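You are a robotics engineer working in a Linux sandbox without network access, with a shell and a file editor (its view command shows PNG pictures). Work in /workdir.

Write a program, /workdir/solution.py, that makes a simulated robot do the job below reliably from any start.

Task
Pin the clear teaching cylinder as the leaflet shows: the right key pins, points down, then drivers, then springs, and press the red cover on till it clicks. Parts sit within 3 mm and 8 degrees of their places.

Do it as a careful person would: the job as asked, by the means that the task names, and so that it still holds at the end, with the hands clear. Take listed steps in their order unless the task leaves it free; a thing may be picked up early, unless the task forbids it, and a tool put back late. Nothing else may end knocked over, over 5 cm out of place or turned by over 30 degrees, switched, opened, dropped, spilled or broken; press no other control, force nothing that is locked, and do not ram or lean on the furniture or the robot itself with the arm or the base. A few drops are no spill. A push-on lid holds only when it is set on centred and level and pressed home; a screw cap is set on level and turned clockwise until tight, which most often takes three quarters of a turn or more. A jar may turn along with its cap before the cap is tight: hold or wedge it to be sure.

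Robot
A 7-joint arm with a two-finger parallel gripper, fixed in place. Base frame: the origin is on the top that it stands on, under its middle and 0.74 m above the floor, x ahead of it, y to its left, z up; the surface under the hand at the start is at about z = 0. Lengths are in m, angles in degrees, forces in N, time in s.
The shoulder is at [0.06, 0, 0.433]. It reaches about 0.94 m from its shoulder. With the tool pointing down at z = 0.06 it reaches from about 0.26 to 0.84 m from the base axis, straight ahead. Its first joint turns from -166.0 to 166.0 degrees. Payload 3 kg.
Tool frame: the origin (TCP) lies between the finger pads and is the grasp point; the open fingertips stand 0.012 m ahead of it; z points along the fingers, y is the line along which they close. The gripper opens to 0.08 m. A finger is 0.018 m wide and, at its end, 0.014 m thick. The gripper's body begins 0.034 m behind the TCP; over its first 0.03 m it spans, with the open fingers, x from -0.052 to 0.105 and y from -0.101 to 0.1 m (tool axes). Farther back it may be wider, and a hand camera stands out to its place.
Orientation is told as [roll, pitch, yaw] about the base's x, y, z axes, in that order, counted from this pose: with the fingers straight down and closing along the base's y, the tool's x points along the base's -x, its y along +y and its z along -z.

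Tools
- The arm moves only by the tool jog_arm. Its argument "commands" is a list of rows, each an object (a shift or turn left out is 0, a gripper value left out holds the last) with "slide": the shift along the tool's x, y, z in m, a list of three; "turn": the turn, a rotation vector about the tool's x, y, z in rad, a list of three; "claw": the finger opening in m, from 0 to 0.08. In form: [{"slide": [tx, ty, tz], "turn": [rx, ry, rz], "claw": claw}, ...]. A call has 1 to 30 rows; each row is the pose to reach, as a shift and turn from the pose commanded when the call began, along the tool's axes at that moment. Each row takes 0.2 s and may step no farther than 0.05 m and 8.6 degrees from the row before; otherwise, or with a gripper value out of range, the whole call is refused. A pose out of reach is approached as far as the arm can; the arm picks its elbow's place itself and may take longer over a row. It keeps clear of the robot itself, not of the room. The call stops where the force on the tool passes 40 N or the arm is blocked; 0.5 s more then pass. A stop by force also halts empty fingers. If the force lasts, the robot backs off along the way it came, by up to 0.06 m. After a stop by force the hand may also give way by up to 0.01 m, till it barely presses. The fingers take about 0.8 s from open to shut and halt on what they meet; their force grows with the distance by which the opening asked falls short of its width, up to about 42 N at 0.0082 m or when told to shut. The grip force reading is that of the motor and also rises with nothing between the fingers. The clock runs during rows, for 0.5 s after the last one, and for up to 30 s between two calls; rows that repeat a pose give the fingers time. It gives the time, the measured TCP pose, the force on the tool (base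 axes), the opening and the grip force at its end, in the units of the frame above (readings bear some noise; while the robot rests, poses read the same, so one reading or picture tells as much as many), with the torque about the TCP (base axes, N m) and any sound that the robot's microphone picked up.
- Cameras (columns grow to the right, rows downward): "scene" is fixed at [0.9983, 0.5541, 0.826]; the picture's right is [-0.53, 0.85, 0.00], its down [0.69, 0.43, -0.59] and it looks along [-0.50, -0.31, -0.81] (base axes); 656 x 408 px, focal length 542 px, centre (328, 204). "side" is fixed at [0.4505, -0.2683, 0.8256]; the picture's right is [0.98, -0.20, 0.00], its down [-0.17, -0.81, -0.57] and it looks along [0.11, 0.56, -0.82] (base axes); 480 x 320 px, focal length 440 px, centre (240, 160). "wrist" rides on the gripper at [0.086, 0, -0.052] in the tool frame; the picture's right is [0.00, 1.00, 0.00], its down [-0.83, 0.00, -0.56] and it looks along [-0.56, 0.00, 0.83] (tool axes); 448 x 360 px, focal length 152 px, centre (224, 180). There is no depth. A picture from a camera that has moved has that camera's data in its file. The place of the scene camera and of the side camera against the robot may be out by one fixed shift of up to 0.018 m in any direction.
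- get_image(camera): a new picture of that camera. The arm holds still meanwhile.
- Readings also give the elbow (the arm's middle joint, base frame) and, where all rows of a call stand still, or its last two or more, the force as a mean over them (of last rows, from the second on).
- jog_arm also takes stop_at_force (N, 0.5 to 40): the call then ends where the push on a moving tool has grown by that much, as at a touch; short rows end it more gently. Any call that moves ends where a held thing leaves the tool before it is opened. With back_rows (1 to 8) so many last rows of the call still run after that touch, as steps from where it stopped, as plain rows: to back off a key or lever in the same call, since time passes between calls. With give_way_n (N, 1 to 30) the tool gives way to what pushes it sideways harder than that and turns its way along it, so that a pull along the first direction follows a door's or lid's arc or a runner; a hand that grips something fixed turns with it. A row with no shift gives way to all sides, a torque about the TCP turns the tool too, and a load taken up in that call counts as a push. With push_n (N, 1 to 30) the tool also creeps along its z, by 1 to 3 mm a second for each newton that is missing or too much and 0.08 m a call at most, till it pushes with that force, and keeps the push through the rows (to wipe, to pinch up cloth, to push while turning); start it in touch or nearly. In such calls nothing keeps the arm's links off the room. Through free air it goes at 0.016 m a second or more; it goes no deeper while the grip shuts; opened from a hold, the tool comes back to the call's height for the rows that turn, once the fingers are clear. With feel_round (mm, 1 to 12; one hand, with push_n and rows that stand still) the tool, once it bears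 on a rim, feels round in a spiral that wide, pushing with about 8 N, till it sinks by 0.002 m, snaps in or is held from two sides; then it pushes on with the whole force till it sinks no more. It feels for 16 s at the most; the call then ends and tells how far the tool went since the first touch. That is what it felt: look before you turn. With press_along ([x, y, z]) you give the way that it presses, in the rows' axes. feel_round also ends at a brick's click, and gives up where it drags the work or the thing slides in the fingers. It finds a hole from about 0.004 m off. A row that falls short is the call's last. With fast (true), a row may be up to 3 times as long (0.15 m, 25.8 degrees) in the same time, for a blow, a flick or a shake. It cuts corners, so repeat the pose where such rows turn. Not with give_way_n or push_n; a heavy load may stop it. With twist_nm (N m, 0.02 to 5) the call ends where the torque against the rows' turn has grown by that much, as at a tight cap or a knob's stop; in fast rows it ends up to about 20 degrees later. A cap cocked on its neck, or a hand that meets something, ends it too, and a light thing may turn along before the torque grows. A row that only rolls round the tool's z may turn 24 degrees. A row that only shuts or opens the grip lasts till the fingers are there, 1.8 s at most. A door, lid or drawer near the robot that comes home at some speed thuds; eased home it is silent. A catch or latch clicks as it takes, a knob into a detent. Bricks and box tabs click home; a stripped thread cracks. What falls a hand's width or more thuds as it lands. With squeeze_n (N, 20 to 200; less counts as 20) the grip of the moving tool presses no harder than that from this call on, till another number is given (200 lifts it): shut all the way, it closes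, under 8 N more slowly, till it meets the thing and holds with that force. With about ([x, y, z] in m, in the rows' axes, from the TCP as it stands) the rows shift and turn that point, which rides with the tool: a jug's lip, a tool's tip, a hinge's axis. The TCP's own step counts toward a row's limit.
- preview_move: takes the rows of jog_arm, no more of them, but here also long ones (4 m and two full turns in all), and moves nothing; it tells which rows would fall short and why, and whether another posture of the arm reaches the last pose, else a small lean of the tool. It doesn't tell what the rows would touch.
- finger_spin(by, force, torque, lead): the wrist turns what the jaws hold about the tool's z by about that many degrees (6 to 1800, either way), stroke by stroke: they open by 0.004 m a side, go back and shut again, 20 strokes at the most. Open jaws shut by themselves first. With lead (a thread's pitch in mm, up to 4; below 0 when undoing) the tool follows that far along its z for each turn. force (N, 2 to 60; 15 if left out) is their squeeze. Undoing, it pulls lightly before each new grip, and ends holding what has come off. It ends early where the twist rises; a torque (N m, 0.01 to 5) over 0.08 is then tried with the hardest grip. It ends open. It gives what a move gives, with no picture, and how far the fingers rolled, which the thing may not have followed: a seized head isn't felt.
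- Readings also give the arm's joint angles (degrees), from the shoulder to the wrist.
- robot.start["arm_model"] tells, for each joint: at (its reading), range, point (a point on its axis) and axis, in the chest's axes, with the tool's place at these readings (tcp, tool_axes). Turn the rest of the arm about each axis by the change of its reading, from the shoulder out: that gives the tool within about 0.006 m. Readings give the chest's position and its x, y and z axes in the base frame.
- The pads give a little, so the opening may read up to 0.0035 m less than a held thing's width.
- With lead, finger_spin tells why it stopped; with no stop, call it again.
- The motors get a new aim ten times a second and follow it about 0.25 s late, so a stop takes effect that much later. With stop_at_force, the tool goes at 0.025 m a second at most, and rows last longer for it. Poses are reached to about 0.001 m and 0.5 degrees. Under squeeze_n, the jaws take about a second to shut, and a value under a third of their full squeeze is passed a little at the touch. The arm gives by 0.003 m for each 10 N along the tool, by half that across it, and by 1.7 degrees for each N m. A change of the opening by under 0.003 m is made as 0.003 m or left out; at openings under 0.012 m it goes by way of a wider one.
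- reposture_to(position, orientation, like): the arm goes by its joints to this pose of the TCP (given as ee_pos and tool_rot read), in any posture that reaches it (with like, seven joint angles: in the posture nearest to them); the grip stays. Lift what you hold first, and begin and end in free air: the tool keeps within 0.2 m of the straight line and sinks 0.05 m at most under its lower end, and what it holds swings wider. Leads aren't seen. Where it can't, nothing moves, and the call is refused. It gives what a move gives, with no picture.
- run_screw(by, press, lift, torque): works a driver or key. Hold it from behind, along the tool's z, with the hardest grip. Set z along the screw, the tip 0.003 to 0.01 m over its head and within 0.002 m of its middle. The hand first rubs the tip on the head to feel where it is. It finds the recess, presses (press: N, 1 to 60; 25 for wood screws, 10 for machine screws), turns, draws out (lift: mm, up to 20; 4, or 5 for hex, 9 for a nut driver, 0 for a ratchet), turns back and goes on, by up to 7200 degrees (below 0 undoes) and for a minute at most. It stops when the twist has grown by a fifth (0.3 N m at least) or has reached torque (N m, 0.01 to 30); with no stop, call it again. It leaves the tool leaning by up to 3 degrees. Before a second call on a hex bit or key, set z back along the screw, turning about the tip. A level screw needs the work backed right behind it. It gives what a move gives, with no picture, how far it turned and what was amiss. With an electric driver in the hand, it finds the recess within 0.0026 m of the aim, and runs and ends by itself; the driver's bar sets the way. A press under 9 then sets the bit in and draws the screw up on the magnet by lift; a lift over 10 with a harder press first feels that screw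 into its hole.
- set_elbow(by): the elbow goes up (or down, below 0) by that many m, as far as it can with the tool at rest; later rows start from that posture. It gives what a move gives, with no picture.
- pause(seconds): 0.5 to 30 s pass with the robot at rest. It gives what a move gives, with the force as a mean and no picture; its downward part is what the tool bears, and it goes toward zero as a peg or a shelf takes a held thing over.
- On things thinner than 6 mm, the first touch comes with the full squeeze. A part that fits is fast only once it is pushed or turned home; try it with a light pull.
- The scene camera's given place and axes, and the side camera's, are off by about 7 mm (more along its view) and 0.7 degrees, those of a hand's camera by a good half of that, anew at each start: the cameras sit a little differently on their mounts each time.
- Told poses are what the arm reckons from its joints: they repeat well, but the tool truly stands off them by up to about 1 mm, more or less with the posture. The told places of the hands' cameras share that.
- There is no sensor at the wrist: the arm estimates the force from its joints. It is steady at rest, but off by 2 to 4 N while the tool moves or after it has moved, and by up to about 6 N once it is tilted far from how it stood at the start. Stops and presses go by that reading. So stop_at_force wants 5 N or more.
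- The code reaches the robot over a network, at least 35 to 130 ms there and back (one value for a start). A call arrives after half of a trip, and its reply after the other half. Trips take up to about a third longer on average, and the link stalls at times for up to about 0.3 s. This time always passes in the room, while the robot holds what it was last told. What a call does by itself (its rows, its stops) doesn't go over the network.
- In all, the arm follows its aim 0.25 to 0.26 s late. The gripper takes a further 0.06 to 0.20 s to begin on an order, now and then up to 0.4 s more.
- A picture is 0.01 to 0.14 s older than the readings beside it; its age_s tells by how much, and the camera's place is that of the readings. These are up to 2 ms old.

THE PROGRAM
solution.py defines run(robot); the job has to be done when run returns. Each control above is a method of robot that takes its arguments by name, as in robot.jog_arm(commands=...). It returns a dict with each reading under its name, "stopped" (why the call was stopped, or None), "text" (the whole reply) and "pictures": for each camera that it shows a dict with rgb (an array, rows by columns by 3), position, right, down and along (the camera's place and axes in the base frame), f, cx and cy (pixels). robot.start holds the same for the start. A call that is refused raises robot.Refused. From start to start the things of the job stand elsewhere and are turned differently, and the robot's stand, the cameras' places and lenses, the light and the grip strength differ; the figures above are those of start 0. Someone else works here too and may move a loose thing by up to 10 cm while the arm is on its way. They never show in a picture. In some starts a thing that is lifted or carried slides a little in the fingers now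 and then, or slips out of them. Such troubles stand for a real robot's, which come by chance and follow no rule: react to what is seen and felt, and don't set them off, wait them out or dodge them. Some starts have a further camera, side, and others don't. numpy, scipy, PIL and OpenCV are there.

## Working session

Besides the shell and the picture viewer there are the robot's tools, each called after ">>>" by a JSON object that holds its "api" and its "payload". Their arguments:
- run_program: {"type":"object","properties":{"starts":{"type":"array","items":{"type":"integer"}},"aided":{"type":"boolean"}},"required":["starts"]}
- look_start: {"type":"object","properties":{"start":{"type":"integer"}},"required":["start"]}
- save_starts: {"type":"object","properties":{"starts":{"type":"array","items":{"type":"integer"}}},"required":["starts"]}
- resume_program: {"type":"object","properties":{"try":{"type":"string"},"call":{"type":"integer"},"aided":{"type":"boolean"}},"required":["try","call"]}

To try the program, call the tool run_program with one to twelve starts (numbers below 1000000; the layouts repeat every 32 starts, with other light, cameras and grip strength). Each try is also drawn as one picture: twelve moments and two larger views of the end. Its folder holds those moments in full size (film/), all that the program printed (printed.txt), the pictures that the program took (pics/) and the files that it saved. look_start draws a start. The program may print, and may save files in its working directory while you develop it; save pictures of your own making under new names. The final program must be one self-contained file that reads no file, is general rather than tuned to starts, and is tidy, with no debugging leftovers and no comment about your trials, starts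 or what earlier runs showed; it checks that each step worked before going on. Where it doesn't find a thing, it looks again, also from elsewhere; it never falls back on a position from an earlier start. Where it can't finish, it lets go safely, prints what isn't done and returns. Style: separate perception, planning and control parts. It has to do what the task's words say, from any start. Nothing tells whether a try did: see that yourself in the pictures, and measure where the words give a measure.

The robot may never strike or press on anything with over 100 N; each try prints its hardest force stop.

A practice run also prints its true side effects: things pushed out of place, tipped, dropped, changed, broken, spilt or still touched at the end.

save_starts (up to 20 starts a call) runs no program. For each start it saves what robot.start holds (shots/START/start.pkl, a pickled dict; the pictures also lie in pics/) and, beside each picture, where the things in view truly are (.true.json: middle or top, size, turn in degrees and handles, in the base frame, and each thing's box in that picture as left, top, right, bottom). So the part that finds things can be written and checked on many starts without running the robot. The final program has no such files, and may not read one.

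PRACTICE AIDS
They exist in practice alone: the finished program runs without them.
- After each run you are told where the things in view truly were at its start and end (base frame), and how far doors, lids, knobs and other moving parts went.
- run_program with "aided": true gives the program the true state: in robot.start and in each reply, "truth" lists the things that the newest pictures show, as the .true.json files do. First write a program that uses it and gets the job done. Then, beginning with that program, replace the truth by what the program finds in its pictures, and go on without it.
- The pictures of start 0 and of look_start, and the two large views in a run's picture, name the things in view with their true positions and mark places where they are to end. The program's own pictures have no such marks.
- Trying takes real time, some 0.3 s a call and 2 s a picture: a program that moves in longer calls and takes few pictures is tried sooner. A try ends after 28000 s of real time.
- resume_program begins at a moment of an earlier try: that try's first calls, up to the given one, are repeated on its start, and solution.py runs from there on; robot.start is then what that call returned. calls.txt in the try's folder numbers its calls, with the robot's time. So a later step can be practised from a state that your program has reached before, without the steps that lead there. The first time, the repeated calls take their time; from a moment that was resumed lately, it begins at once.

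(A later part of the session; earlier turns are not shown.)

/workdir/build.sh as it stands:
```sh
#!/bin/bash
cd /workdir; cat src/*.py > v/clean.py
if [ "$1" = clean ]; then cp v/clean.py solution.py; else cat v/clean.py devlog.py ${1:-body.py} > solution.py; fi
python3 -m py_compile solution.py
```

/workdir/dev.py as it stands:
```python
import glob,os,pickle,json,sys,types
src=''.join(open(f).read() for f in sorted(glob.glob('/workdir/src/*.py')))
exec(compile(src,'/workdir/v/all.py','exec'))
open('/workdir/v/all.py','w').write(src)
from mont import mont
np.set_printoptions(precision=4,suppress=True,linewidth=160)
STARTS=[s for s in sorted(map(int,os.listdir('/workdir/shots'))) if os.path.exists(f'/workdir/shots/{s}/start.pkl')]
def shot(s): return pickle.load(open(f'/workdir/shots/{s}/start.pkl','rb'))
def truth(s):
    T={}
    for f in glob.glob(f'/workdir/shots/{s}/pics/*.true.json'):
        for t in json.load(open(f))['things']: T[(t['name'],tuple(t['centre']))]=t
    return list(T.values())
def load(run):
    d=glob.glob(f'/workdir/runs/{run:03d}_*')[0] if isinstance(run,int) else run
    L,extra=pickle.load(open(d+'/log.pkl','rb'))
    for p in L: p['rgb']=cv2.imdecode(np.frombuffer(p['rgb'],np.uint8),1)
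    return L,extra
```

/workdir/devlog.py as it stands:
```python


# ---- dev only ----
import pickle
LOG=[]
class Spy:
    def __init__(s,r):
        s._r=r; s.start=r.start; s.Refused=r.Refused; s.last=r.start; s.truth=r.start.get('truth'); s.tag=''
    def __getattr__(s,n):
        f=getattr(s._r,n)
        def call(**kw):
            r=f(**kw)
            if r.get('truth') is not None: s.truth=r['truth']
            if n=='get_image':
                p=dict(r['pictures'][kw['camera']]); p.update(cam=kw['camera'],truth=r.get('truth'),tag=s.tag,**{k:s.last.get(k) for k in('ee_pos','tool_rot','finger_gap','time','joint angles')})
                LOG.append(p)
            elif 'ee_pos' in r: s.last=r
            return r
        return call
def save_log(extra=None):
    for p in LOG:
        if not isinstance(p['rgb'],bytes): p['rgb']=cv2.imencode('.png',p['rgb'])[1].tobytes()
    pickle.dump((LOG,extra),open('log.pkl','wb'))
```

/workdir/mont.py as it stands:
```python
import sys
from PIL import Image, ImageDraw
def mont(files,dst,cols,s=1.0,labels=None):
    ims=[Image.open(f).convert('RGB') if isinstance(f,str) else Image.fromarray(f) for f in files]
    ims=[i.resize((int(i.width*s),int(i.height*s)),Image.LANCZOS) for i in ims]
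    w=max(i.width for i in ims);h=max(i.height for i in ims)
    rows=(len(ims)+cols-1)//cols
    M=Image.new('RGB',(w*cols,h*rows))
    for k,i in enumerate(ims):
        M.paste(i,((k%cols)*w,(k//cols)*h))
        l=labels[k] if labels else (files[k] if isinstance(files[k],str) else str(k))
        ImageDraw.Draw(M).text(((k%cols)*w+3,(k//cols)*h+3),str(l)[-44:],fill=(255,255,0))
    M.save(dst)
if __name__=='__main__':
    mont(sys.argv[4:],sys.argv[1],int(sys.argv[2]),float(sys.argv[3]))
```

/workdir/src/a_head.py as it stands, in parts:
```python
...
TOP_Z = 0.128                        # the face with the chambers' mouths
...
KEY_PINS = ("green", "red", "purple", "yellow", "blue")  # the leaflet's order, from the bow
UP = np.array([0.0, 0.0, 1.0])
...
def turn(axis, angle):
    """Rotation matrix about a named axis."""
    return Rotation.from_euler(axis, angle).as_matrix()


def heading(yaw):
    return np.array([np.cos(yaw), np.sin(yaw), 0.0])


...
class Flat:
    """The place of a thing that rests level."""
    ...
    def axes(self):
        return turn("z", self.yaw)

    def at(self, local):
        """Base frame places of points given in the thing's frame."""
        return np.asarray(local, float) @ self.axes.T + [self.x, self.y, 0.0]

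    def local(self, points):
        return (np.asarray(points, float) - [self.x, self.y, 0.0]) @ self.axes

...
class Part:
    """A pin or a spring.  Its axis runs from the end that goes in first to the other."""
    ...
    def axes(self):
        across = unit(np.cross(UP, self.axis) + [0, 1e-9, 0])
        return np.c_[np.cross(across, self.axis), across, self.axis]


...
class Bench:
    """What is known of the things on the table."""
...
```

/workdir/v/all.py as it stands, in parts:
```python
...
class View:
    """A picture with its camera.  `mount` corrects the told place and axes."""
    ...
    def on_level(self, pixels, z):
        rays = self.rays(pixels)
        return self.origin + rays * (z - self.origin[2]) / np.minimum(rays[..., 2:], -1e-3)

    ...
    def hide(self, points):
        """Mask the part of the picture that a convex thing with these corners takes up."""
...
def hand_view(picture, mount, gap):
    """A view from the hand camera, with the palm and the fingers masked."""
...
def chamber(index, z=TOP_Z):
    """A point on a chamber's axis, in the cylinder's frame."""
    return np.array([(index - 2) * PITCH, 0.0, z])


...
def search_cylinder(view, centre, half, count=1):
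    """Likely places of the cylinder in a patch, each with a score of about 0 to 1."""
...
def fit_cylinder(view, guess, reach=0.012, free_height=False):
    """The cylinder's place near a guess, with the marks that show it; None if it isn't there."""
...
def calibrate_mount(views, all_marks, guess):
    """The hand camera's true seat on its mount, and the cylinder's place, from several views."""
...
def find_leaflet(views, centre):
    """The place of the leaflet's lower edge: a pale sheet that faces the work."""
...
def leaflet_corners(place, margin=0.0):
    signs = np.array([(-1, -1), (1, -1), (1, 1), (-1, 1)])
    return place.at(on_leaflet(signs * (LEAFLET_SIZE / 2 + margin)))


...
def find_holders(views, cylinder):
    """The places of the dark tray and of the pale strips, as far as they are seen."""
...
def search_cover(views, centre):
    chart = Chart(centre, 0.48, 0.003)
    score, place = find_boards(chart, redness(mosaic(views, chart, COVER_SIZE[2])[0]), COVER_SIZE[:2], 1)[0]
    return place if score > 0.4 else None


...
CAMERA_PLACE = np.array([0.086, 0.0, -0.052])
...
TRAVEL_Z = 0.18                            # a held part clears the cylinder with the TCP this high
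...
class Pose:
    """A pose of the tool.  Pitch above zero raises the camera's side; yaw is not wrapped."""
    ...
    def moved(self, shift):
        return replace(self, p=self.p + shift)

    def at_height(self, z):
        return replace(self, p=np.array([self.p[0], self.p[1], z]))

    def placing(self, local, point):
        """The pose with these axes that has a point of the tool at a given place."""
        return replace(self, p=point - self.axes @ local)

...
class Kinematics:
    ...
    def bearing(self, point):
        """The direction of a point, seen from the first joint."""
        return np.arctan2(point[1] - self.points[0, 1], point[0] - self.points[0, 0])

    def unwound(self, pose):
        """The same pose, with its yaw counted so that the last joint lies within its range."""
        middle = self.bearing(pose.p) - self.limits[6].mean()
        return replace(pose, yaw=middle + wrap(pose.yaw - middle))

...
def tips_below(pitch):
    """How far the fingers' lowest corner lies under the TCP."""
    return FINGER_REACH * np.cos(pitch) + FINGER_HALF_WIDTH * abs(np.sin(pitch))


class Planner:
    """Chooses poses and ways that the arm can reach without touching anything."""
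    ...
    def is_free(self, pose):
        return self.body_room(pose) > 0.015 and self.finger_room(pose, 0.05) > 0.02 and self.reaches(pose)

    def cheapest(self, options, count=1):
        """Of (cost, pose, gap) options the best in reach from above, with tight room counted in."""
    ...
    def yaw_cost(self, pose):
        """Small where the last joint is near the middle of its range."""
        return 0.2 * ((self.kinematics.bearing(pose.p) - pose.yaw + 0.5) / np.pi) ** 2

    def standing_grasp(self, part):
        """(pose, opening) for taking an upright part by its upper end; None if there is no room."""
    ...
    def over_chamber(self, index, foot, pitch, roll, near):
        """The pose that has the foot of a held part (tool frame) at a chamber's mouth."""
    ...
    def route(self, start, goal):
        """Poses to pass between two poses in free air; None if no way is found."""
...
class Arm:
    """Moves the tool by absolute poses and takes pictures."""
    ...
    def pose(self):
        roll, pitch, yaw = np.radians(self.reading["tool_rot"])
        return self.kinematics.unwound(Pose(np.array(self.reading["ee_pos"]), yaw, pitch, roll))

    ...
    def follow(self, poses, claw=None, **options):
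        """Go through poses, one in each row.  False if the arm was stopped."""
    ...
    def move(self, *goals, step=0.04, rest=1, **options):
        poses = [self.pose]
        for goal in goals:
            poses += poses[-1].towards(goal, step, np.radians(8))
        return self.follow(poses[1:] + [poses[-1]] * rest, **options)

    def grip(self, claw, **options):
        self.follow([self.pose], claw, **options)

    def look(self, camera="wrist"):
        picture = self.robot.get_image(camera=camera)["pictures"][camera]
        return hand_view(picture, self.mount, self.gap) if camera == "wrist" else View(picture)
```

```bash
cd /workdir && cat > body.py <<'E'
def tpart(t):
    k=t['name'].split()[0];k={'brass':'driver','pin':'spring'}.get(k,k)
    p=Part(k,np.array(t['centre']))
    if t['tilt']>20: p.axis=heading(np.radians(t['yaw']))
    return p
def run(robot):
    robot=Spy(robot);arm=Arm(robot);K=arm.kinematics
    try: job(robot,arm,K)
    finally: save_log(EX)
EX={}
def job(robot,arm,K):
    out=open('out.txt','w')
    def say(*a): print(*a,file=out,flush=True)
    def go(*p,tag='',**kw):
        ok=arm.move(*p,**kw);robot.tag=tag
        say('  go',tag,ok,((arm.pose.p-p[-1].p)*1e3).round(1),np.degrees(Rotation.from_matrix(p[-1].axes.T@arm.pose.axes).as_rotvec()).round(1),arm.reading['joint angles'][2],'F',arm.reading['force'],'gap',arm.gap,[l for l in arm.reading['text'].split('\n') if 'heard' in l],arm.reading['stopped'])
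        return ok
    scene=View(robot.start['pictures']['scene'])
    c=search_cylinder(scene,scene.on_level(scene.centre,0.05),0.4)[0][1]
    arm.move(arm.pose.at_height(max(.31,arm.pose.p[2])),rest=0)
    b=K.bearing(c.at([0,0,0]))
    go(K.unwound(Pose(c.at([0,0,.30]),b)),tag='over',rest=2)
    v=arm.look();pics=[]
    c=search_cylinder(v,[c.x,c.y],0.12)[0][1]
    B=Bench(c);B.leaflet=find_leaflet([v,scene],[c.x,c.y])
    for d,u,w in((-90,0,0),(0,0,0),(90,0,0),(180,0,0),(0,-.12,-.08),(0,.0,-.16),(0,.15,-.1),(0,.15,.04)):
        go(K.unwound(Pose(c.at([u,w,.2]),b+np.radians(d))),tag='cal',rest=2)
        pics.append(robot.get_image(camera='wrist')['pictures']['wrist'])
    m=np.zeros(6)
    for it in range(3):
        V=[hand_view(p,m,0.08) for p in pics[:(10 if it else 4)]]
        F=[fit_cylinder(v,c,0.004 if it else 0.016,it==0) for v in V]
        m,c,res=calibrate_mount([v for v,f in zip(V,F) if f],[f[1] for f in F if f],c)
    arm.mount=m;B.cylinder=c;V=[hand_view(p,m,.08) for p in pics]
    for v in V: v.hide(leaflet_corners(B.leaflet,.015))
    B.trays,B.strips=find_holders(V,c);B.cover=search_cover(V,[c.x,c.y])
    f=lambda p:(p.x,p.y,p.yaw)
    EX.update(mount=m,cyl=f(c),leaflet=f(B.leaflet),trays=[f(t) for t in B.trays],strips=[f(t) for t in B.strips])
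    def parts():
        robot.get_image(camera='scene');T=list(robot.truth)
        B.parts=[tpart(t) for t in T if 'cover' not in t['name'] and t['centre'][2]<.04]
        return T
    for n,kind in enumerate(KEY_PINS+('driver',)*5+('spring',)*5):
      k=n%5
      for attempt in range(3):
        robot.tag='scene';parts()
        cand=[p for p in B.parts if p.kind==kind and p.stands]
        if not cand: say('NONE',kind);break
        p=cand[0];P=Planner(K,B,p);g,gap=P.standing_grasp(p)
        say(n,kind,p.centre,np.degrees([g.yaw,g.pitch]).round(),gap)
        above=K.unwound(replace(g,pitch=0.0).placing(CAMERA_PLACE,p.centre).at_height(.16))
        if P.is_free(above):
            go(*P.route(arm.pose,above),tag=f'above {n}',claw=gap);arm.look()
        go(*P.route(arm.pose,g.at_height(TRAVEL_Z)),g.moved(.03*UP),tag=f'pre {n}',claw=gap);arm.look()
        q=min((tpart(t) for t in robot.truth if 'cover' not in t['name']),key=lambda q:np.linalg.norm(q.centre-p.centre))
        if np.linalg.norm(q.centre-p.centre)>.002:
            say('MOVED');go(g.at_height(TRAVEL_Z));continue
        go(g,tag=f'down {n}',stop_at_force=8,step=.005);arm.look()
        arm.grip(0.0,squeeze_n=25);foot=arm.pose.local(p.foot);say('  gap',arm.gap,arm.reading['gripper_force'])
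        robot.tag=f'grip {n}';arm.look()
        go(g.moved(.02*UP),g.at_height(TRAVEL_Z),tag=f'lift {n}');arm.look()
        if arm.gap<.008: say('LOST');continue
        ins=P.over_chamber(k,foot,g.pitch,0,g)
        go(*P.route(arm.pose,ins.at_height(TRAVEL_Z)),ins.moved(.012*UP),tag=f'hover {n}');v=arm.look()
        if arm.gap<.008: say('LOST');go(ins.at_height(TRAVEL_Z));continue
        r=fit_cylinder(v,B.cylinder,.005)
        if r: say('  cyl',(B.cylinder.local([r[0].x,r[0].y,0])*1e3).round(1),len(r[1].local));B.cylinder=r[0]
        ins=ins.placing(foot,B.cylinder.at(chamber(k)))
        go(ins.moved(.003*UP),tag='near')
        go(ins.at_height(TOP_Z+.002+tips_below(g.pitch)),tag=f'in {n}',stop_at_force=6,step=.002);arm.look()
        arm.grip(.024);say('  open',[l for l in arm.reading['text'].split('\n') if 'heard' in l])
        go(ins.at_height(TRAVEL_Z),tag=f'after {n}');arm.look()
        break
    robot.tag='scene';t=[t for t in parts() if 'cover' in t['name']][0]
    B.cover=cv=Flat(*t['centre'][:2],np.radians(t['yaw']));P=Planner(K,B,cv)
    g=P.cheapest([(P.yaw_cost(q),q,.05) for q in (K.unwound(Pose(cv.at([0,0,.005+.012]),cv.yaw+a)) for a in(0,np.pi))])
    if not g: return
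    g=g[0][1]
    go(*P.route(arm.pose,g.at_height(TRAVEL_Z)),tag='cover above',claw=.05);arm.look()
    go(g.moved(.04*UP),tag='cover pre');arm.look()
    go(g,stop_at_force=8,step=.005);arm.grip(0,squeeze_n=25);say(arm.gap);robot.tag='cover grip';arm.look()
    go(g.at_height(TRAVEL_Z),tag='cover lift');arm.look();arm.look('scene')
    h=min((K.unwound(Pose(B.cylinder.at([0,0,.17]),B.cylinder.yaw+a)) for a in(0,np.pi)),key=lambda q:abs(q.yaw-g.yaw))
    go(*P.route(arm.pose,h.at_height(TRAVEL_Z)),h,tag='cover hover');arm.look();arm.look('scene')
    go(h.at_height(.13),tag='cover down',stop_at_force=8,step=.002);say(arm.pose.p);arm.look();arm.look('scene')
    say([t for t in robot.truth if 'cover' in t['name']])
    go(arm.pose.moved(-.01*UP),tag='cover push',stop_at_force=20,step=.001);say(arm.pose.p);arm.look();arm.look('scene')
    say([t for t in robot.truth if 'cover' in t['name']])
    arm.grip(.05);go(h.at_height(.2),tag='end');arm.look();arm.look('scene')
    say([t for t in robot.truth if 'cover' in t['name']])
E
./build.sh
```

```text
(no output)
```

>>> {"api": "run_program", "payload": {"starts": [0], "aided": true}}

```text
start 0: the program ran to its end; ended at 318 s after 301 calls; force stops 0; side effects: pin spring3 on the floor; picture: runs/009_start0/film.png
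truly, at the start (base frame, m): green key pin middle [0.558, 0.313, 0.018], turned 45.0 degrees; brass driver pin middle [0.33, 0.094, 0.015], turned 20.0 degrees; pin spring middle [0.684, 0.303, 0.012], turned 45.0 degrees; red key pin middle [0.496, 0.251, 0.015], turned 45.0 degrees; brass driver pin middle [0.316, 0.133, 0.015], turned 20.0 degrees; pin spring middle [0.637, 0.242, 0.012], turned 179.0 degrees; purple key pin middle [0.53, 0.118, 0.017], turned 90.0 degrees; brass driver pin middle [0.302, 0.173, 0.015], turned 20.0 degrees; pin spring middle [0.594, 0.425, 0.016], turned 42.0 degrees; yellow key pin middle [0.527, 0.282, 0.017], turned 45.0 degrees; brass driver pin middle [0.288, 0.212, 0.015], turned 20.0 degrees; pin spring middle [0.563, 0.393, 0.012], turned -92.0 degrees; blue key pin middle [0.562, 0.153, 0.016], turned -22.0 degrees; brass driver pin middle [0.273, 0.252, 0.015], turned 20.0 degrees; pin spring middle [0.485, 0.511, 0.012], turned -103.0 degrees; red spring cover middle [0.629, 0.53, 0.008], turned 116.0 degrees
truly, at the end (base frame, m): green key pin middle [0.416, 0.324, 0.067], turned 46.0 degrees; brass driver pin middle [0.416, 0.324, 0.092], turned 121.0 degrees; pin spring middle [0.416, 0.324, 0.115], turned 112.0 degrees; red key pin middle [0.43, 0.339, 0.07], turned 56.0 degrees; brass driver pin middle [0.43, 0.339, 0.092], turned 106.0 degrees; pin spring middle [0.431, 0.339, 0.115], turned -136.0 degrees; purple key pin middle [0.445, 0.353, 0.064], turned -170.0 degrees; brass driver pin middle [0.445, 0.354, 0.092], turned 86.0 degrees; pin spring middle [0.445, 0.353, 0.115], turned 103.0 degrees; yellow key pin middle [0.46, 0.368, 0.069], turned 29.0 degrees; brass driver pin middle [0.456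, 0.369, 0.134], turned 103.0 degrees; pin spring middle [1.542, -0.418, -0.733], turned 76.0 degrees; blue key pin middle [0.475, 0.384, 0.066], turned 88.0 degrees; brass driver pin middle [0.475, 0.383, 0.092], turned 108.0 degrees; pin spring middle [0.475, 0.383, 0.115], turned 4.0 degrees; red spring cover middle [0.629, 0.53, 0.008], turned 116.0 degrees
```

```bash
cd /workdir && sed -n '1,32p' runs/009_start0/out.txt | cut -c1-170; grep -n -E "False|heard|LOST|MOVED|cyl" runs/009_start0/out.txt | cut -c1-260 | head -50
```

```text
  go over True [ 0.6  0.1 -1.3] [-0.   0.2  0.2] 9.5 F [0.1, -2.4, 0.9] gap 0.08 [] None
  go cal True [0.2 0.2 1. ] [ 0.   0.1 -0.1] -1.0 F [-2.7, -2.6, -0.7] gap 0.08 [] None
  go cal True [-0.4  0.  -0.3] [ 0.1  0.1 -0. ] 14.3 F [-0.4, -1.2, 1.1] gap 0.08 [] None
  go cal True [ 0.3 -0.1 -0.1] [0.2 0.  0.1] 30.2 F [-1.5, -2.8, 1.7] gap 0.08 [] None
  go cal True [-0.2  0.   0.2] [-0.1  0.  -0. ] 45.1 F [-1.0, -1.3, -1.9] gap 0.08 [] None
  go cal True [ 0.2 -0.3  0.1] [-0.4  0.  -0.1] 20.6 F [1.3, -0.5, -0.5] gap 0.08 [] None
  go cal True [ 0.  -0.4  0.2] [ 0.2  0.1 -0.2] 15.5 F [-1.2, -1.4, -2.0] gap 0.08 [] None
  go cal True [ 0.3  1.  -0.1] [ 0.3 -0.2  0.3] 14.8 F [1.6, -1.7, 1.7] gap 0.08 [] None
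  go cal True [ 0.2 -1.   1. ] [-0.4  0.2  0.1] 16.6 F [-0.2, -3.3, 0.5] gap 0.08 [] None
0 green [0.558 0.313 0.018] [135.   0.] 0.028
  go pre 0 True [0.9 0.4 0.3] [ 0.   0.2 -0. ] 22.0 F [0.3, -3.0, -3.1] gap 0.0281 [] None
  go down 0 True [-0.2  0.  -0.3] [ 0.   0.2 -0. ] 19.8 F [0.8, -1.7, 1.2] gap 0.0281 [] None
  gap 0.0135 24.7
  go lift 0 True [ 0.3 -0.8  0.2] [ 0.1 -0.3  0. ] 32.2 F [0.8, -1.5, -1.4] gap 0.0135 [] None
  go hover 0 True [-0.5 -0.1  0.1] [-0.2  0.2 -0.1] 33.6 F [0.8, -0.1, -0.6] gap 0.0135 [] None
  cyl [ 0.1 -0.1  0. ] 226
  go near True [-0.1 -0.4 -0. ] [ 0.4 -0.2 -0.1] 32.0 F [-1.2, -1.6, 1.7] gap 0.0135 [] None
  go in 0 False [ 0.5 -0.6  7.8] [-0.1 -0.3 -0.1] 31.2 F [-0.7, -3.3, 0.9] gap 0.0135 [] stopped in row 6: the force on the tool changed by as much as was asked; the comm
  open []
  go after 0 True [0.  0.8 0.1] [-0.2  0.2 -0.1] 36.0 F [-0.4, -2.8, -0.9] gap 0.0245 [] None
1 red [0.496 0.251 0.015] [128.   0.] 0.028
  go pre 1 True [ 0.1  0.1 -0.2] [0.2 0.  0. ] 16.2 F [-0.4, -3.4, -1.1] gap 0.0285 [] None
  go down 1 True [ 0.3 -0.4  0.2] [ 0.2  0.  -0. ] 13.1 F [-0.4, -1.6, -0.6] gap 0.0285 [] None
  gap 0.0135 24.2
  go lift 1 True [-0.5  0.6 -0.2] [-0.2 -0.1 -0. ] 33.1 F [-0.1, -1.1, 0.0] gap 0.0135 [] None
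  go hover 1 True [0.1 0.3 0.2] [-0.1 -0.1  0.2] 33.0 F [-0.8, -2.4, -1.6] gap 0.0135 [] None
  cyl [-0.   0.1  0. ] 191
  go near True [ 0.5 -0.1 -0.7] [ 0.3  0.4 -0.1] 31.0 F [-0.5, -4.3, 0.6] gap 0.0135 [] None
  go in 1 False [0.4 0.2 4.2] [-0.2  0.3 -0.1] 30.5 F [0.1, -4.8, -0.1] gap 0.0135 [] stopped in row 6: the force on the tool changed by as much as was asked; the command
  open []
  go after 1 True [-0.8 -0.2  0.1] [0.2 0.3 0. ] 35.5 F [-1.8, -3.1, 0.2] gap 0.0243 [] None
2 purple [0.53  0.118 0.017] [45.  0.] 0.028
16:  cyl [ 0.1 -0.1  0. ] 226
18:  go in 0 False [ 0.5 -0.6  7.8] [-0.1 -0.3 -0.1] 31.2 F [-0.7, -3.3, 0.9] gap 0.0135 [] stopped in row 6: the force on the tool changed by as much as was asked; the commanded pose now lies on the row's line, as far along as the tool got
27:  cyl [-0.   0.1  0. ] 191
29:  go in 1 False [0.4 0.2 4.2] [-0.2  0.3 -0.1] 30.5 F [0.1, -4.8, -0.1] gap 0.0135 [] stopped in row 6: the force on the tool changed by as much as was asked; the commanded pose now lies on the row's line, as far along as the tool got
39:  cyl [-0.2 -0.2  0. ] 219
41:  go in 2 False [ 0.2  0.3 14.4] [ 0.  -0.1  0.2] 31.4 F [-0.6, -3.8, 1.9] gap 0.0135 [] stopped in row 6: the force on the tool changed by as much as was asked; the commanded pose now lies on the row's line, as far along as the tool got
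51:  cyl [0.1 0.  0. ] 198
53:  go in 3 False [-0.2 -0.1  6. ] [ 0.   0.  -0.2] 30.4 F [-1.3, -2.1, 1.5] gap 0.0135 [] stopped in row 6: the force on the tool changed by as much as was asked; the commanded pose now lies on the row's line, as far along as the tool got
63:  cyl [ 0.1 -0.1  0. ] 212
65:  go in 4 False [-0.3  0.6 11.4] [0.2 0.1 0.2] 30.1 F [-0.6, -3.7, 0.9] gap 0.0135 [] stopped in row 6: the force on the tool changed by as much as was asked; the commanded pose now lies on the row's line, as far along as the tool got
75:  cyl [-0.1  0.1  0. ] 183
77:  go in 5 False [0.1 0.  6.8] [ 0.   0.1 -0.1] 26.1 F [0.4, -1.5, -0.1] gap 0.0133 [] stopped in row 5: the force on the tool changed by as much as was asked; the commanded pose now lies on the row's line, as far along as the tool got
87:  cyl [-0.   0.2  0. ] 175
99:  cyl [ 0.1 -0.   0. ] 179
111:  cyl [ 0.4 -0.1  0. ] 181
113:  go in 8 False [0.6 0.3 7.6] [-0.1  0.  -0.1] 40.4 F [-1.1, -3.1, -0.7] gap 0.0131 [] stopped in row 5: the force on the tool changed by as much as was asked; the commanded pose now lies on the row's line, as far along as the tool got
123:  cyl [-0.1 -0.1  0. ] 186
125:  go in 9 False [ 0.6  1.2 15.2] [ 0.   0.2 -0.2] 46.7 F [-0.1, -0.3, 0.7] gap 0.0135 [] stopped in row 3: the force on the tool changed by as much as was asked; the commanded pose now lies on the row's line, as far along as the tool got
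135:  cyl [-0.4  0.3  0. ] 184
137:  go in 10 False [0.7 0.4 9. ] [-0.2 -0.1  0.1] 46.8 F [-1.8, -4.0, 1.2] gap 0.0135 [] stopped in row 4: the force on the tool changed by as much as was asked; the commanded pose now lies on the row's line, as far along as the tool got
147:  cyl [ 0.2 -0.1  0. ] 176
159:  cyl [-0.1 -0.   0. ] 164
161:  go in 12 False [ 0.9  1.8 15.6] [ 0.2 -0.3  0.1] 45.8 F [-1.0, -2.8, 1.8] gap 0.0135 [] stopped in row 3: the force on the tool changed by as much as was asked; the commanded pose now lies on the row's line, as far along as the tool got
171:  cyl [ 0.1 -0.   0. ] 168
173:  go in 13 False [ 1.7  2.1 14.7] [-0.2 -0.1 -0. ] 37.0 F [0.1, -1.6, 4.0] gap 0.0135 [] stopped in row 4: the force on the tool changed by as much as was asked; the commanded pose now lies on the row's line, as far along as the tool got
174:  open ['heard: thud']
175:  go after 13 True [-0.4  0.5  0. ] [-0.1 -0.1 -0. ] 39.0 F [-1.3, -4.9, 0.1] gap 0.0243 ['heard: thud, thud, thud, thud'] None
177:  go above 14 True [-0.3  0.1  0. ] [ 0.3  0.4 -0. ] 27.7 F [-2.4, -1.1, -1.6] gap 0.0283 ['heard: thud'] None
183:  cyl [ 0.2 -0.3  0. ] 180
185:  go in 14 False [-0.1  1.1  9.9] [ 0.2  0.1 -0.1] 43.0 F [1.4, -0.9, 1.9] gap 0.0135 [] stopped in row 5: the force on the tool changed by as much as was asked; the commanded pose now lies on the row's line, as far along as the tool got
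```

```bash
cd /workdir && cat > sh.py <<'E'
from dev import *
# usage: sh.py run cols scale x0 y0 x1 y1 tagregex
import re
a=sys.argv;L,_=load(int(a[1]) if a[1].isdigit() else a[1]);x0,y0,x1,y1=map(int,a[4:8])
S=[(i,p) for i,p in enumerate(L) if re.fullmatch(a[8],p['tag']) and p['cam']==(a[9] if len(a)>9 else 'wrist')]
mont([p['rgb'][y0:y1,x0:x1] for i,p in S],'v/a.png',int(a[2]),float(a[3]),['%d %s'%(i,p['tag']) for i,p in S])
E
python3 sh.py 9 8 1.7 154 110 294 290 "(hover|after) .*"
```

```text
(no output)
```

View /workdir/v/a.png

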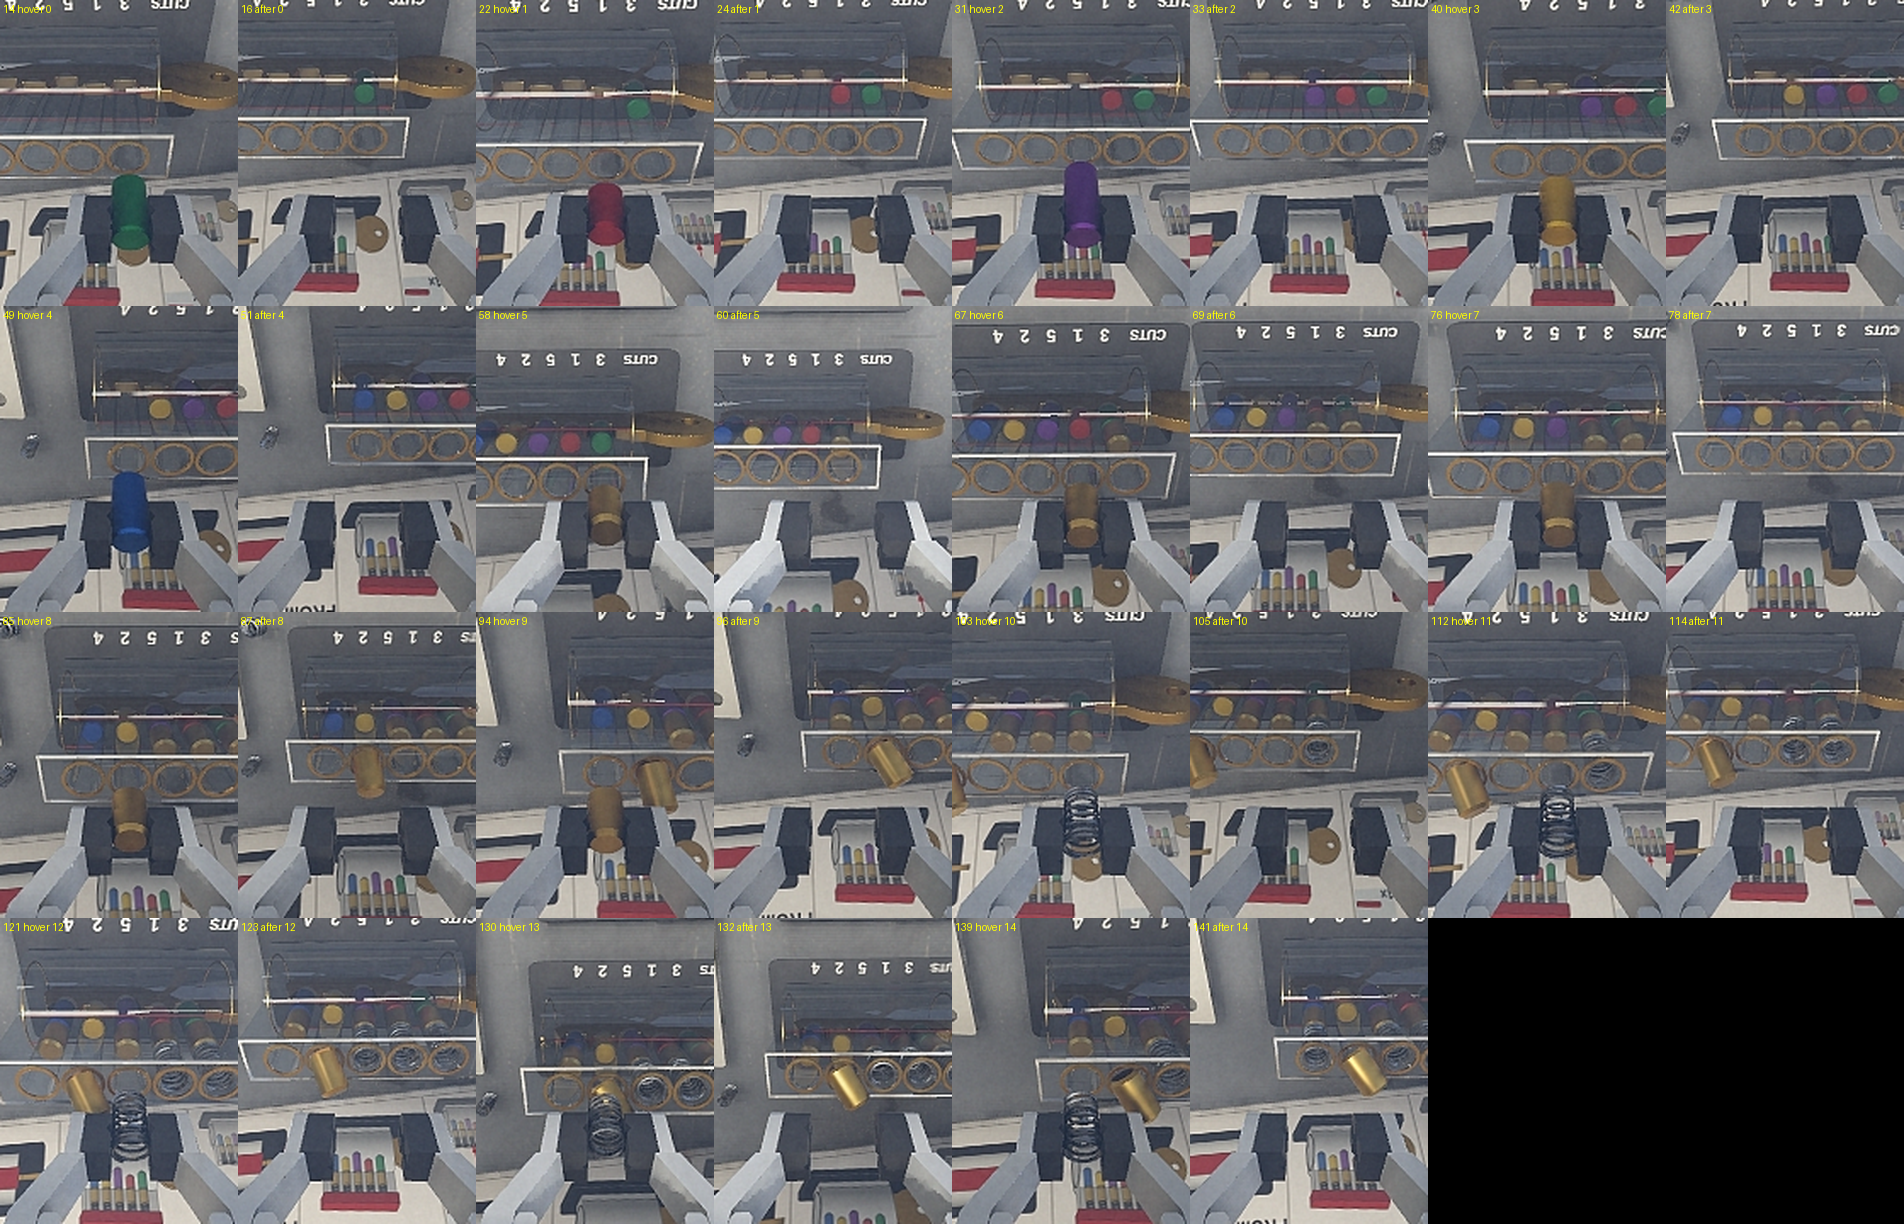

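```bash
cd /workdir && grep -n "" runs/009_start0/calls.txt | sed -n '128,160p' | tr '\n' ';'; sed -n '78,92p' runs/009_start0/out.txt | cut -c1-150; python3 - <<'E'
from dev import *
L,E=load(9);print(E);print([(i,p['tag'],p['time']) for i,p in enumerate(L) if 'hover' in p['tag']])
E
```

```text
128:128 146.6 s jog_arm;129:129 146.7 s get_image;130:130 146.7 s get_image;131:131 150.4 s jog_arm;132:132 150.5 s get_image;133:133 152.7 s jog_arm;134:134 152.8 s get_image;135:135 155.0 s jog_arm;136:136 155.1 s get_image;137:137 156.5 s jog_arm;138:138 156.6 s get_image;139:139 158.4 s jog_arm;140:140 158.5 s get_image;141:141 161.9 s jog_arm;142:142 162.2 s get_image;143:143 163.2 s jog_arm;144:144 165.2 s jog_arm;145:145 165.2 s get_image;146:146 166.2 s jog_arm;147:147 167.2 s jog_arm;148:148 167.3 s get_image;149:149 167.3 s get_image;150:150 170.3 s jog_arm;151:151 170.4 s get_image;152:152 172.7 s jog_arm;153:153 172.8 s get_image;154:154 174.8 s jog_arm;155:155 174.8 s get_image;156:156 176.4 s jog_arm;157:157 176.5 s get_image;158:158 178.4 s jog_arm;159:159 178.5 s get_image;160:160 181.3 s jog_arm;  open []
  go after 5 True [ 0.6 -0.8  0.7] [ 0.   0.1 -0.1] 29.1 F [-1.6, -2.3, 0.5] gap 0.0243 [] None
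6 driver [0.316 0.133 0.015] [45.  7.] 0.028
  go above 6 True [-0.6  1.1 -0.9] [-0.2 -0.1 -0. ] 20.5 F [1.5, -3.2, -0.2] gap 0.0283 [] None
  go pre 6 True [-0.   0.1  0.3] [-0.   0.3  0. ] -10.7 F [-1.8, -1.2, 2.0] gap 0.0283 [] None
  go down 6 True [-0.1 -0.3  0.2] [ 0.1 -0.2  0.1] -17.9 F [-1.6, -3.7, 0.6] gap 0.0283 [] None
  gap 0.0133 24.9
  go lift 6 True [-0.1 -0.4  0.1] [-0.3  0.   0. ] 36.8 F [-0.3, -2.3, 0.0] gap 0.0133 [] None
  go hover 6 True [ 0.6  0.1 -0.7] [0.1 0.2 0.3] 35.7 F [2.0, -2.9, 0.2] gap 0.0133 [] None
  cyl [-0.   0.2  0. ] 175
  go near True [-0.1 -0.1  0.4] [ 0.1  0.2 -0.1] 34.7 F [-1.1, -1.9, -0.2] gap 0.0133 [] None
  go in 6 True [-0.4 -0.1  0.3] [-0.3 -0.3 -0.2] 33.7 F [0.3, -4.0, -0.3] gap 0.0133 [] None
  open []
  go after 6 True [ 0.2 -0.3 -0.3] [ 0.1  0.3 -0.2] 38.1 F [-1.9, -1.8, -1.3] gap 0.0243 [] None
7 driver [0.302 0.173 0.015] [68.  7.] 0.028
{'mount': array([-0.004 ,  0.0021,  0.0022,  0.0005, -0.0008,  0.0025]), 'cyl': (np.float64(0.4457537800508932), np.float64(0.35409931763586583), np.float64(0.7841041421026119)), 'leaflet': (np.float64(0.3482853494390875), np.float64(0.4951811752315862), np.float64(0.9310913742906115)), 'trays': [(np.float64(0.5302406866455809), np.float64(0.24743943996599313), np.float64(0.7951085898441033))], 'strips': [(np.float64(0.5938518824786284), np.float64(0.4258072784977883), np.float64(2.3075468981585336)), (np.float64(0.3019010642652737), np.float64(0.1734546061286661), np.float64(1.9184915269940332))]}
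[(14, 'hover 0', 51.1), (22, 'hover 1', 65.6), (31, 'hover 2', 85.0), (40, 'hover 3', 100.3), (49, 'hover 4', 120.4), (58, 'hover 5', 141.8), (67, 'hover 6', 161.9), (76, 'hover 7', 181.3), (85, 'hover 8', 200.8), (94, 'hover 9', 220.6), (103, 'hover 10', 239.3), (112, 'hover 11', 256.2), (121, 'hover 12', 275.1), (130, 'hover 13', 294.9), (139, 'hover 14', 313.6)]
```

```bash
cd /workdir && cp body.py body_a1.py && cat > body.py <<'E'
def run(robot):
    robot=Spy(robot);arm=Arm(robot);arm.mount=np.array([-0.004 ,  0.0021,  0.0022,  0.0005, -0.0008,  0.0025])
    out=open('out.txt','w')
    def say(*a): print(*a,file=out,flush=True)
    c=Flat(0.44575,0.3541,0.7841);h=arm.pose;ax=turn('z',h.yaw)
    loc=lambda:((arm.pose.p-h.p)@ax*1e3).round(1)
    say(robot.start['text'])
    rng=np.random.default_rng(0)
    for i in range(6):
        t=rng.normal(size=3)*[.002,.002,0];g=h.moved(ax@t);o=[]
        for j in range(4):
            arm.move(g);o.append(str((loc()-t*1e3).round(1)))
        say('settle',*o)
    for d in ((1,0),(0,1)):
        for k in np.arange(-2,2.1,.5):
            g=h.moved(ax@[d[0]*k*1e-3,d[1]*k*1e-3,0]);arm.move(g);arm.move(g);a=loc()
            ok=arm.move(g.moved(-.009*UP),stop_at_force=5,step=.001)
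            say('probe',d,k,a,ok,loc(),arm.reading['force'])
            arm.move(arm.pose.at_height(h.p[2]))
    r=fit_cylinder(arm.look(),c,.005);say('cyl',c.local([r[0].x,r[0].y,0])*1e3)
    for t in ((1.5,0),(0,-1.5),(-2,2),(3,0)):
        g=h.moved(ax@[t[0]*1e-3,t[1]*1e-3,0]);arm.move(g)
        arm.move(g.moved(-.009*UP),stop_at_force=5,step=.001);a=loc();t0=arm.reading['time']
        arm.follow([arm.pose]*3,push_n=6,feel_round=4,press_along=(arm.pose.axes.T@-UP).tolist())
        say('feel',t,a,loc(),arm.reading['time']-t0,arm.reading['text'])
        robot.tag='feel';arm.look()
        arm.move(arm.pose.at_height(h.p[2]))
        r=fit_cylinder(arm.look(),c,.005);say('cyl',c.local([r[0].x,r[0].y,0])*1e3)
    save_log()
E
./build.sh
```

```text
(no output)
```

>>> {"api": "resume_program", "payload": {"try": "009_start0", "call": 143, "aided": true}}

```text
start 0: the program ran to its end; ended at 312 s after 121 calls; force stops 0; side effects: pin driver1 is still touched; picture: runs/010_start0/film.png
truly, at the start (base frame, m): green key pin middle [0.558, 0.313, 0.018], turned 45.0 degrees; brass driver pin middle [0.33, 0.094, 0.015], turned 20.0 degrees; pin spring middle [0.684, 0.303, 0.012], turned 45.0 degrees; red key pin middle [0.496, 0.251, 0.015], turned 45.0 degrees; brass driver pin middle [0.316, 0.133, 0.015], turned 20.0 degrees; pin spring middle [0.637, 0.242, 0.012], turned 179.0 degrees; purple key pin middle [0.53, 0.118, 0.017], turned 90.0 degrees; brass driver pin middle [0.302, 0.173, 0.015], turned 20.0 degrees; pin spring middle [0.594, 0.425, 0.016], turned 42.0 degrees; yellow key pin middle [0.527, 0.282, 0.017], turned 45.0 degrees; brass driver pin middle [0.288, 0.212, 0.015], turned 20.0 degrees; pin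 spring middle [0.563, 0.393, 0.012], turned -92.0 degrees; blue key pin middle [0.562, 0.153, 0.016], turned -22.0 degrees; brass driver pin middle [0.273, 0.252, 0.015], turned 20.0 degrees; pin spring middle [0.485, 0.511, 0.012], turned -103.0 degrees; red spring cover middle [0.629, 0.53, 0.008], turned 116.0 degrees
truly, at the end (base frame, m): green key pin middle [0.416, 0.324, 0.067], turned 46.0 degrees; brass driver pin middle [0.416, 0.324, 0.092], turned 121.0 degrees; pin spring middle [0.684, 0.303, 0.012], turned 45.0 degrees; red key pin middle [0.431, 0.338, 0.07], turned 52.0 degrees; brass driver pin middle [0.43, 0.339, 0.143], turned 104.0 degrees; pin spring middle [0.637, 0.242, 0.012], turned 179.0 degrees; purple key pin middle [0.445, 0.353, 0.064], turned -170.0 degrees; brass driver pin middle [0.302, 0.173, 0.015], turned 20.0 degrees; pin spring middle [0.594, 0.425, 0.016], turned 42.0 degrees; yellow key pin middle [0.46, 0.368, 0.069], turned 29.0 degrees; brass driver pin middle [0.288, 0.212, 0.015], turned 20.0 degrees; pin spring middle [0.563, 0.393, 0.012], turned -92.0 degrees; blue key pin middle [0.476, 0.384, 0.066], turned 88.0 degrees; brass driver pin middle [0.273, 0.252, 0.015], turned 20.0 degrees; pin spring middle [0.485, 0.511, 0.012], turned -103.0 degrees; red spring cover middle [0.629, 0.53, 0.008], turned 116.0 degrees
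```

```bash
cd /workdir && cat $(ls -d runs/*|tail -1)/out.txt | grep -v -E "^(elbow|chest|joint|tool_rot|ft_t|finger|gripper|ee_pos)" | cut -c1-330
```

```text
time: 163.2
force: [-1.1, -1.9, -0.2]
settle [-0.2  0.4 -0.1] [ 0.  -0.5 -0.2] [-0.2  0.3 -0.1] [-0.1  0.2 -0.1]
settle [-0.1  0.1 -0.2] [-0.3  0.2  0.8] [ 0.6 -0.9 -0.5] [-0.3  0.4  0.1]
settle [ 0.3 -0.7  0.2] [ 0.4  0.5 -0.1] [-0.6  0.6  0. ] [ 0.2 -0.6 -0.4]
settle [ 0.  -0.1  0.7] [ 0.2 -0.1 -0.5] [ 0.  -0.3  0.5] [-0.6 -0.2 -0.4]
settle [0.2 0.4 0.4] [ 0.2  0.4 -0.1] [ 0.1  0.5 -0.1] [ 0.2 -0.7 -0.5]
settle [-0.5 -0.   0.4] [ 0.3 -0.1  0.5] [ 0.3 -0.2 -0.9] [-0.9  0.2  0.8]
probe (1, 0) -2.0 [-1.8 -0.6 -0.9] False [-1.2  0.1 -4.5] [-1.0, -1.9, 0.9]
probe (1, 0) -1.5 [-1.4  0.3 -0.6] False [-1.6  0.3 -4.4] [-1.8, -0.1, 0.5]
probe (1, 0) -1.0 [-1.   0.1 -0.1] False [-0.5  0.1 -5.1] [-3.6, -2.6, -0.9]
probe (1, 0) -0.5 [-1.6 -0.5 -0.2] False [-0.6  0.3 -7.8] [-0.4, -5.1, 2.1]
probe (1, 0) 0.0 [-0.6 -0.7  0. ] False [ 0.4 -0.4 -4.5] [-0.2, -3.9, 1.4]
probe (1, 0) 0.5 [ 0.4  0.6 -0.4] False [ 0.1  0.3 -6.9] [-1.6, -3.0, 0.6]
probe (1, 0) 1.0 [ 1.1 -0.1  0.3] False [ 0.6 -0.1 -4.6] [-0.6, -3.4, 0.3]
probe (1, 0) 1.5 [ 1.3  0.1 -0.1] False [ 0.7 -0.1 -4.8] [-1.4, -4.0, 0.5]
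probe (1, 0) 2.0 [ 1.   0.1 -0.4] False [ 2.3 -0.8 -3.5] [-0.5, -3.4, -0.7]
probe (0, 1) -2.0 [ 0.2 -1.6 -0.3] False [ 0.4 -2.7 -3.5] [-0.9, -2.3, 0.7]
probe (0, 1) -1.5 [ 0.6 -1.6 -0.3] False [-0.1 -1.2 -4.1] [0.0, -4.9, 0.0]
probe (0, 1) -1.0 [-0.8 -0.6  0.6] False [ 0.1 -0.8 -4.2] [-2.2, -2.8, 0.8]
probe (0, 1) -0.5 [ 0.3 -0.8 -0.1] False [-0.4 -0.4 -5.2] [-1.9, -4.6, -0.5]
probe (0, 1) 0.0 [ 0.  -0.3 -0.2] False [-0.6 -0.1 -5.1] [-1.2, -4.1, 0.2]
probe (0, 1) 0.5 [-0.1 -0.  -0.3] False [-0.4  0.1 -5.2] [1.1, -3.5, 1.6]
probe (0, 1) 1.0 [0.4 1.  0.2] True [-0.4  0.7 -9.4] [-0.3, -2.1, -0.6]
probe (0, 1) 1.5 [-0.2  2.1 -0.5] True [ 0.5  0.9 -8.2] [-0.6, -2.2, 1.5]
probe (0, 1) 2.0 [ 0.6  2.1 -0.3] True [-0.3  1.4 -8.2] [0.1, 0.9, 1.1]
cyl [ 0.11860348 -0.01555325  0.        ]
feel (1.5, 0) [ 1.2 -0.5 -4.3] [  0.5   0.2 -13. ] 3.099999999999966 time: 284.9
force: [0.6, -4.4, -0.2]
mean force: [-0.52, -4.93, 3.57]
the tool went since the first touch: [-0.0006, -0.0006, -0.0084]
stopped in row 3: it sank and bears again, or is held from two sides; the commanded pose is now the measured one
cyl [-0.20860516 -0.36060232  0.        ]
feel (0, -1.5) [ 0.2 -2.3 -3.8] [ -0.5   0.2 -12.9] 4.399999999999977 time: 293.5
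force: [0.7, -3.3, -0.5]
mean force: [-1.2, -3.92, 4.17]
the tool went since the first touch: [-0.0009, -0.0022, -0.0093]
stopped in row 3: it sank and bears again, or is held from two sides; the commanded pose is now the measured one
cyl [ 0.10842764 -0.33552249  0.        ]
feel (-2, 2) [-3.   1.8 -3.8] [  0.4   1.3 -13.1] 5.800000000000011 time: 303.5
force: [-0.6, -2.0, 0.4]
mean force: [-0.66, -2.88, 5.47]
the tool went since the first touch: [-0.002, 0.0024, -0.0092]
stopped in row 3: it sank and bears again, or is held from two sides; the commanded pose is now the measured one
cyl [-0.21378557 -0.09773155  0.        ]
feel (3, 0) [ 1.8  0.  -5. ] [  0.6   1.2 -13.2] 3.2000000000000455 time: 311.1
force: [-0.5, -1.2, 1.9]
mean force: [0.7, -4.26, 4.42]
the tool went since the first touch: [0.0003, -0.0019, -0.0084]
stopped in row 3: it sank and bears again, or is held from two sides; the commanded pose is now the measured one
cyl [ 0.06998794 -0.26004438  0.        ]
```

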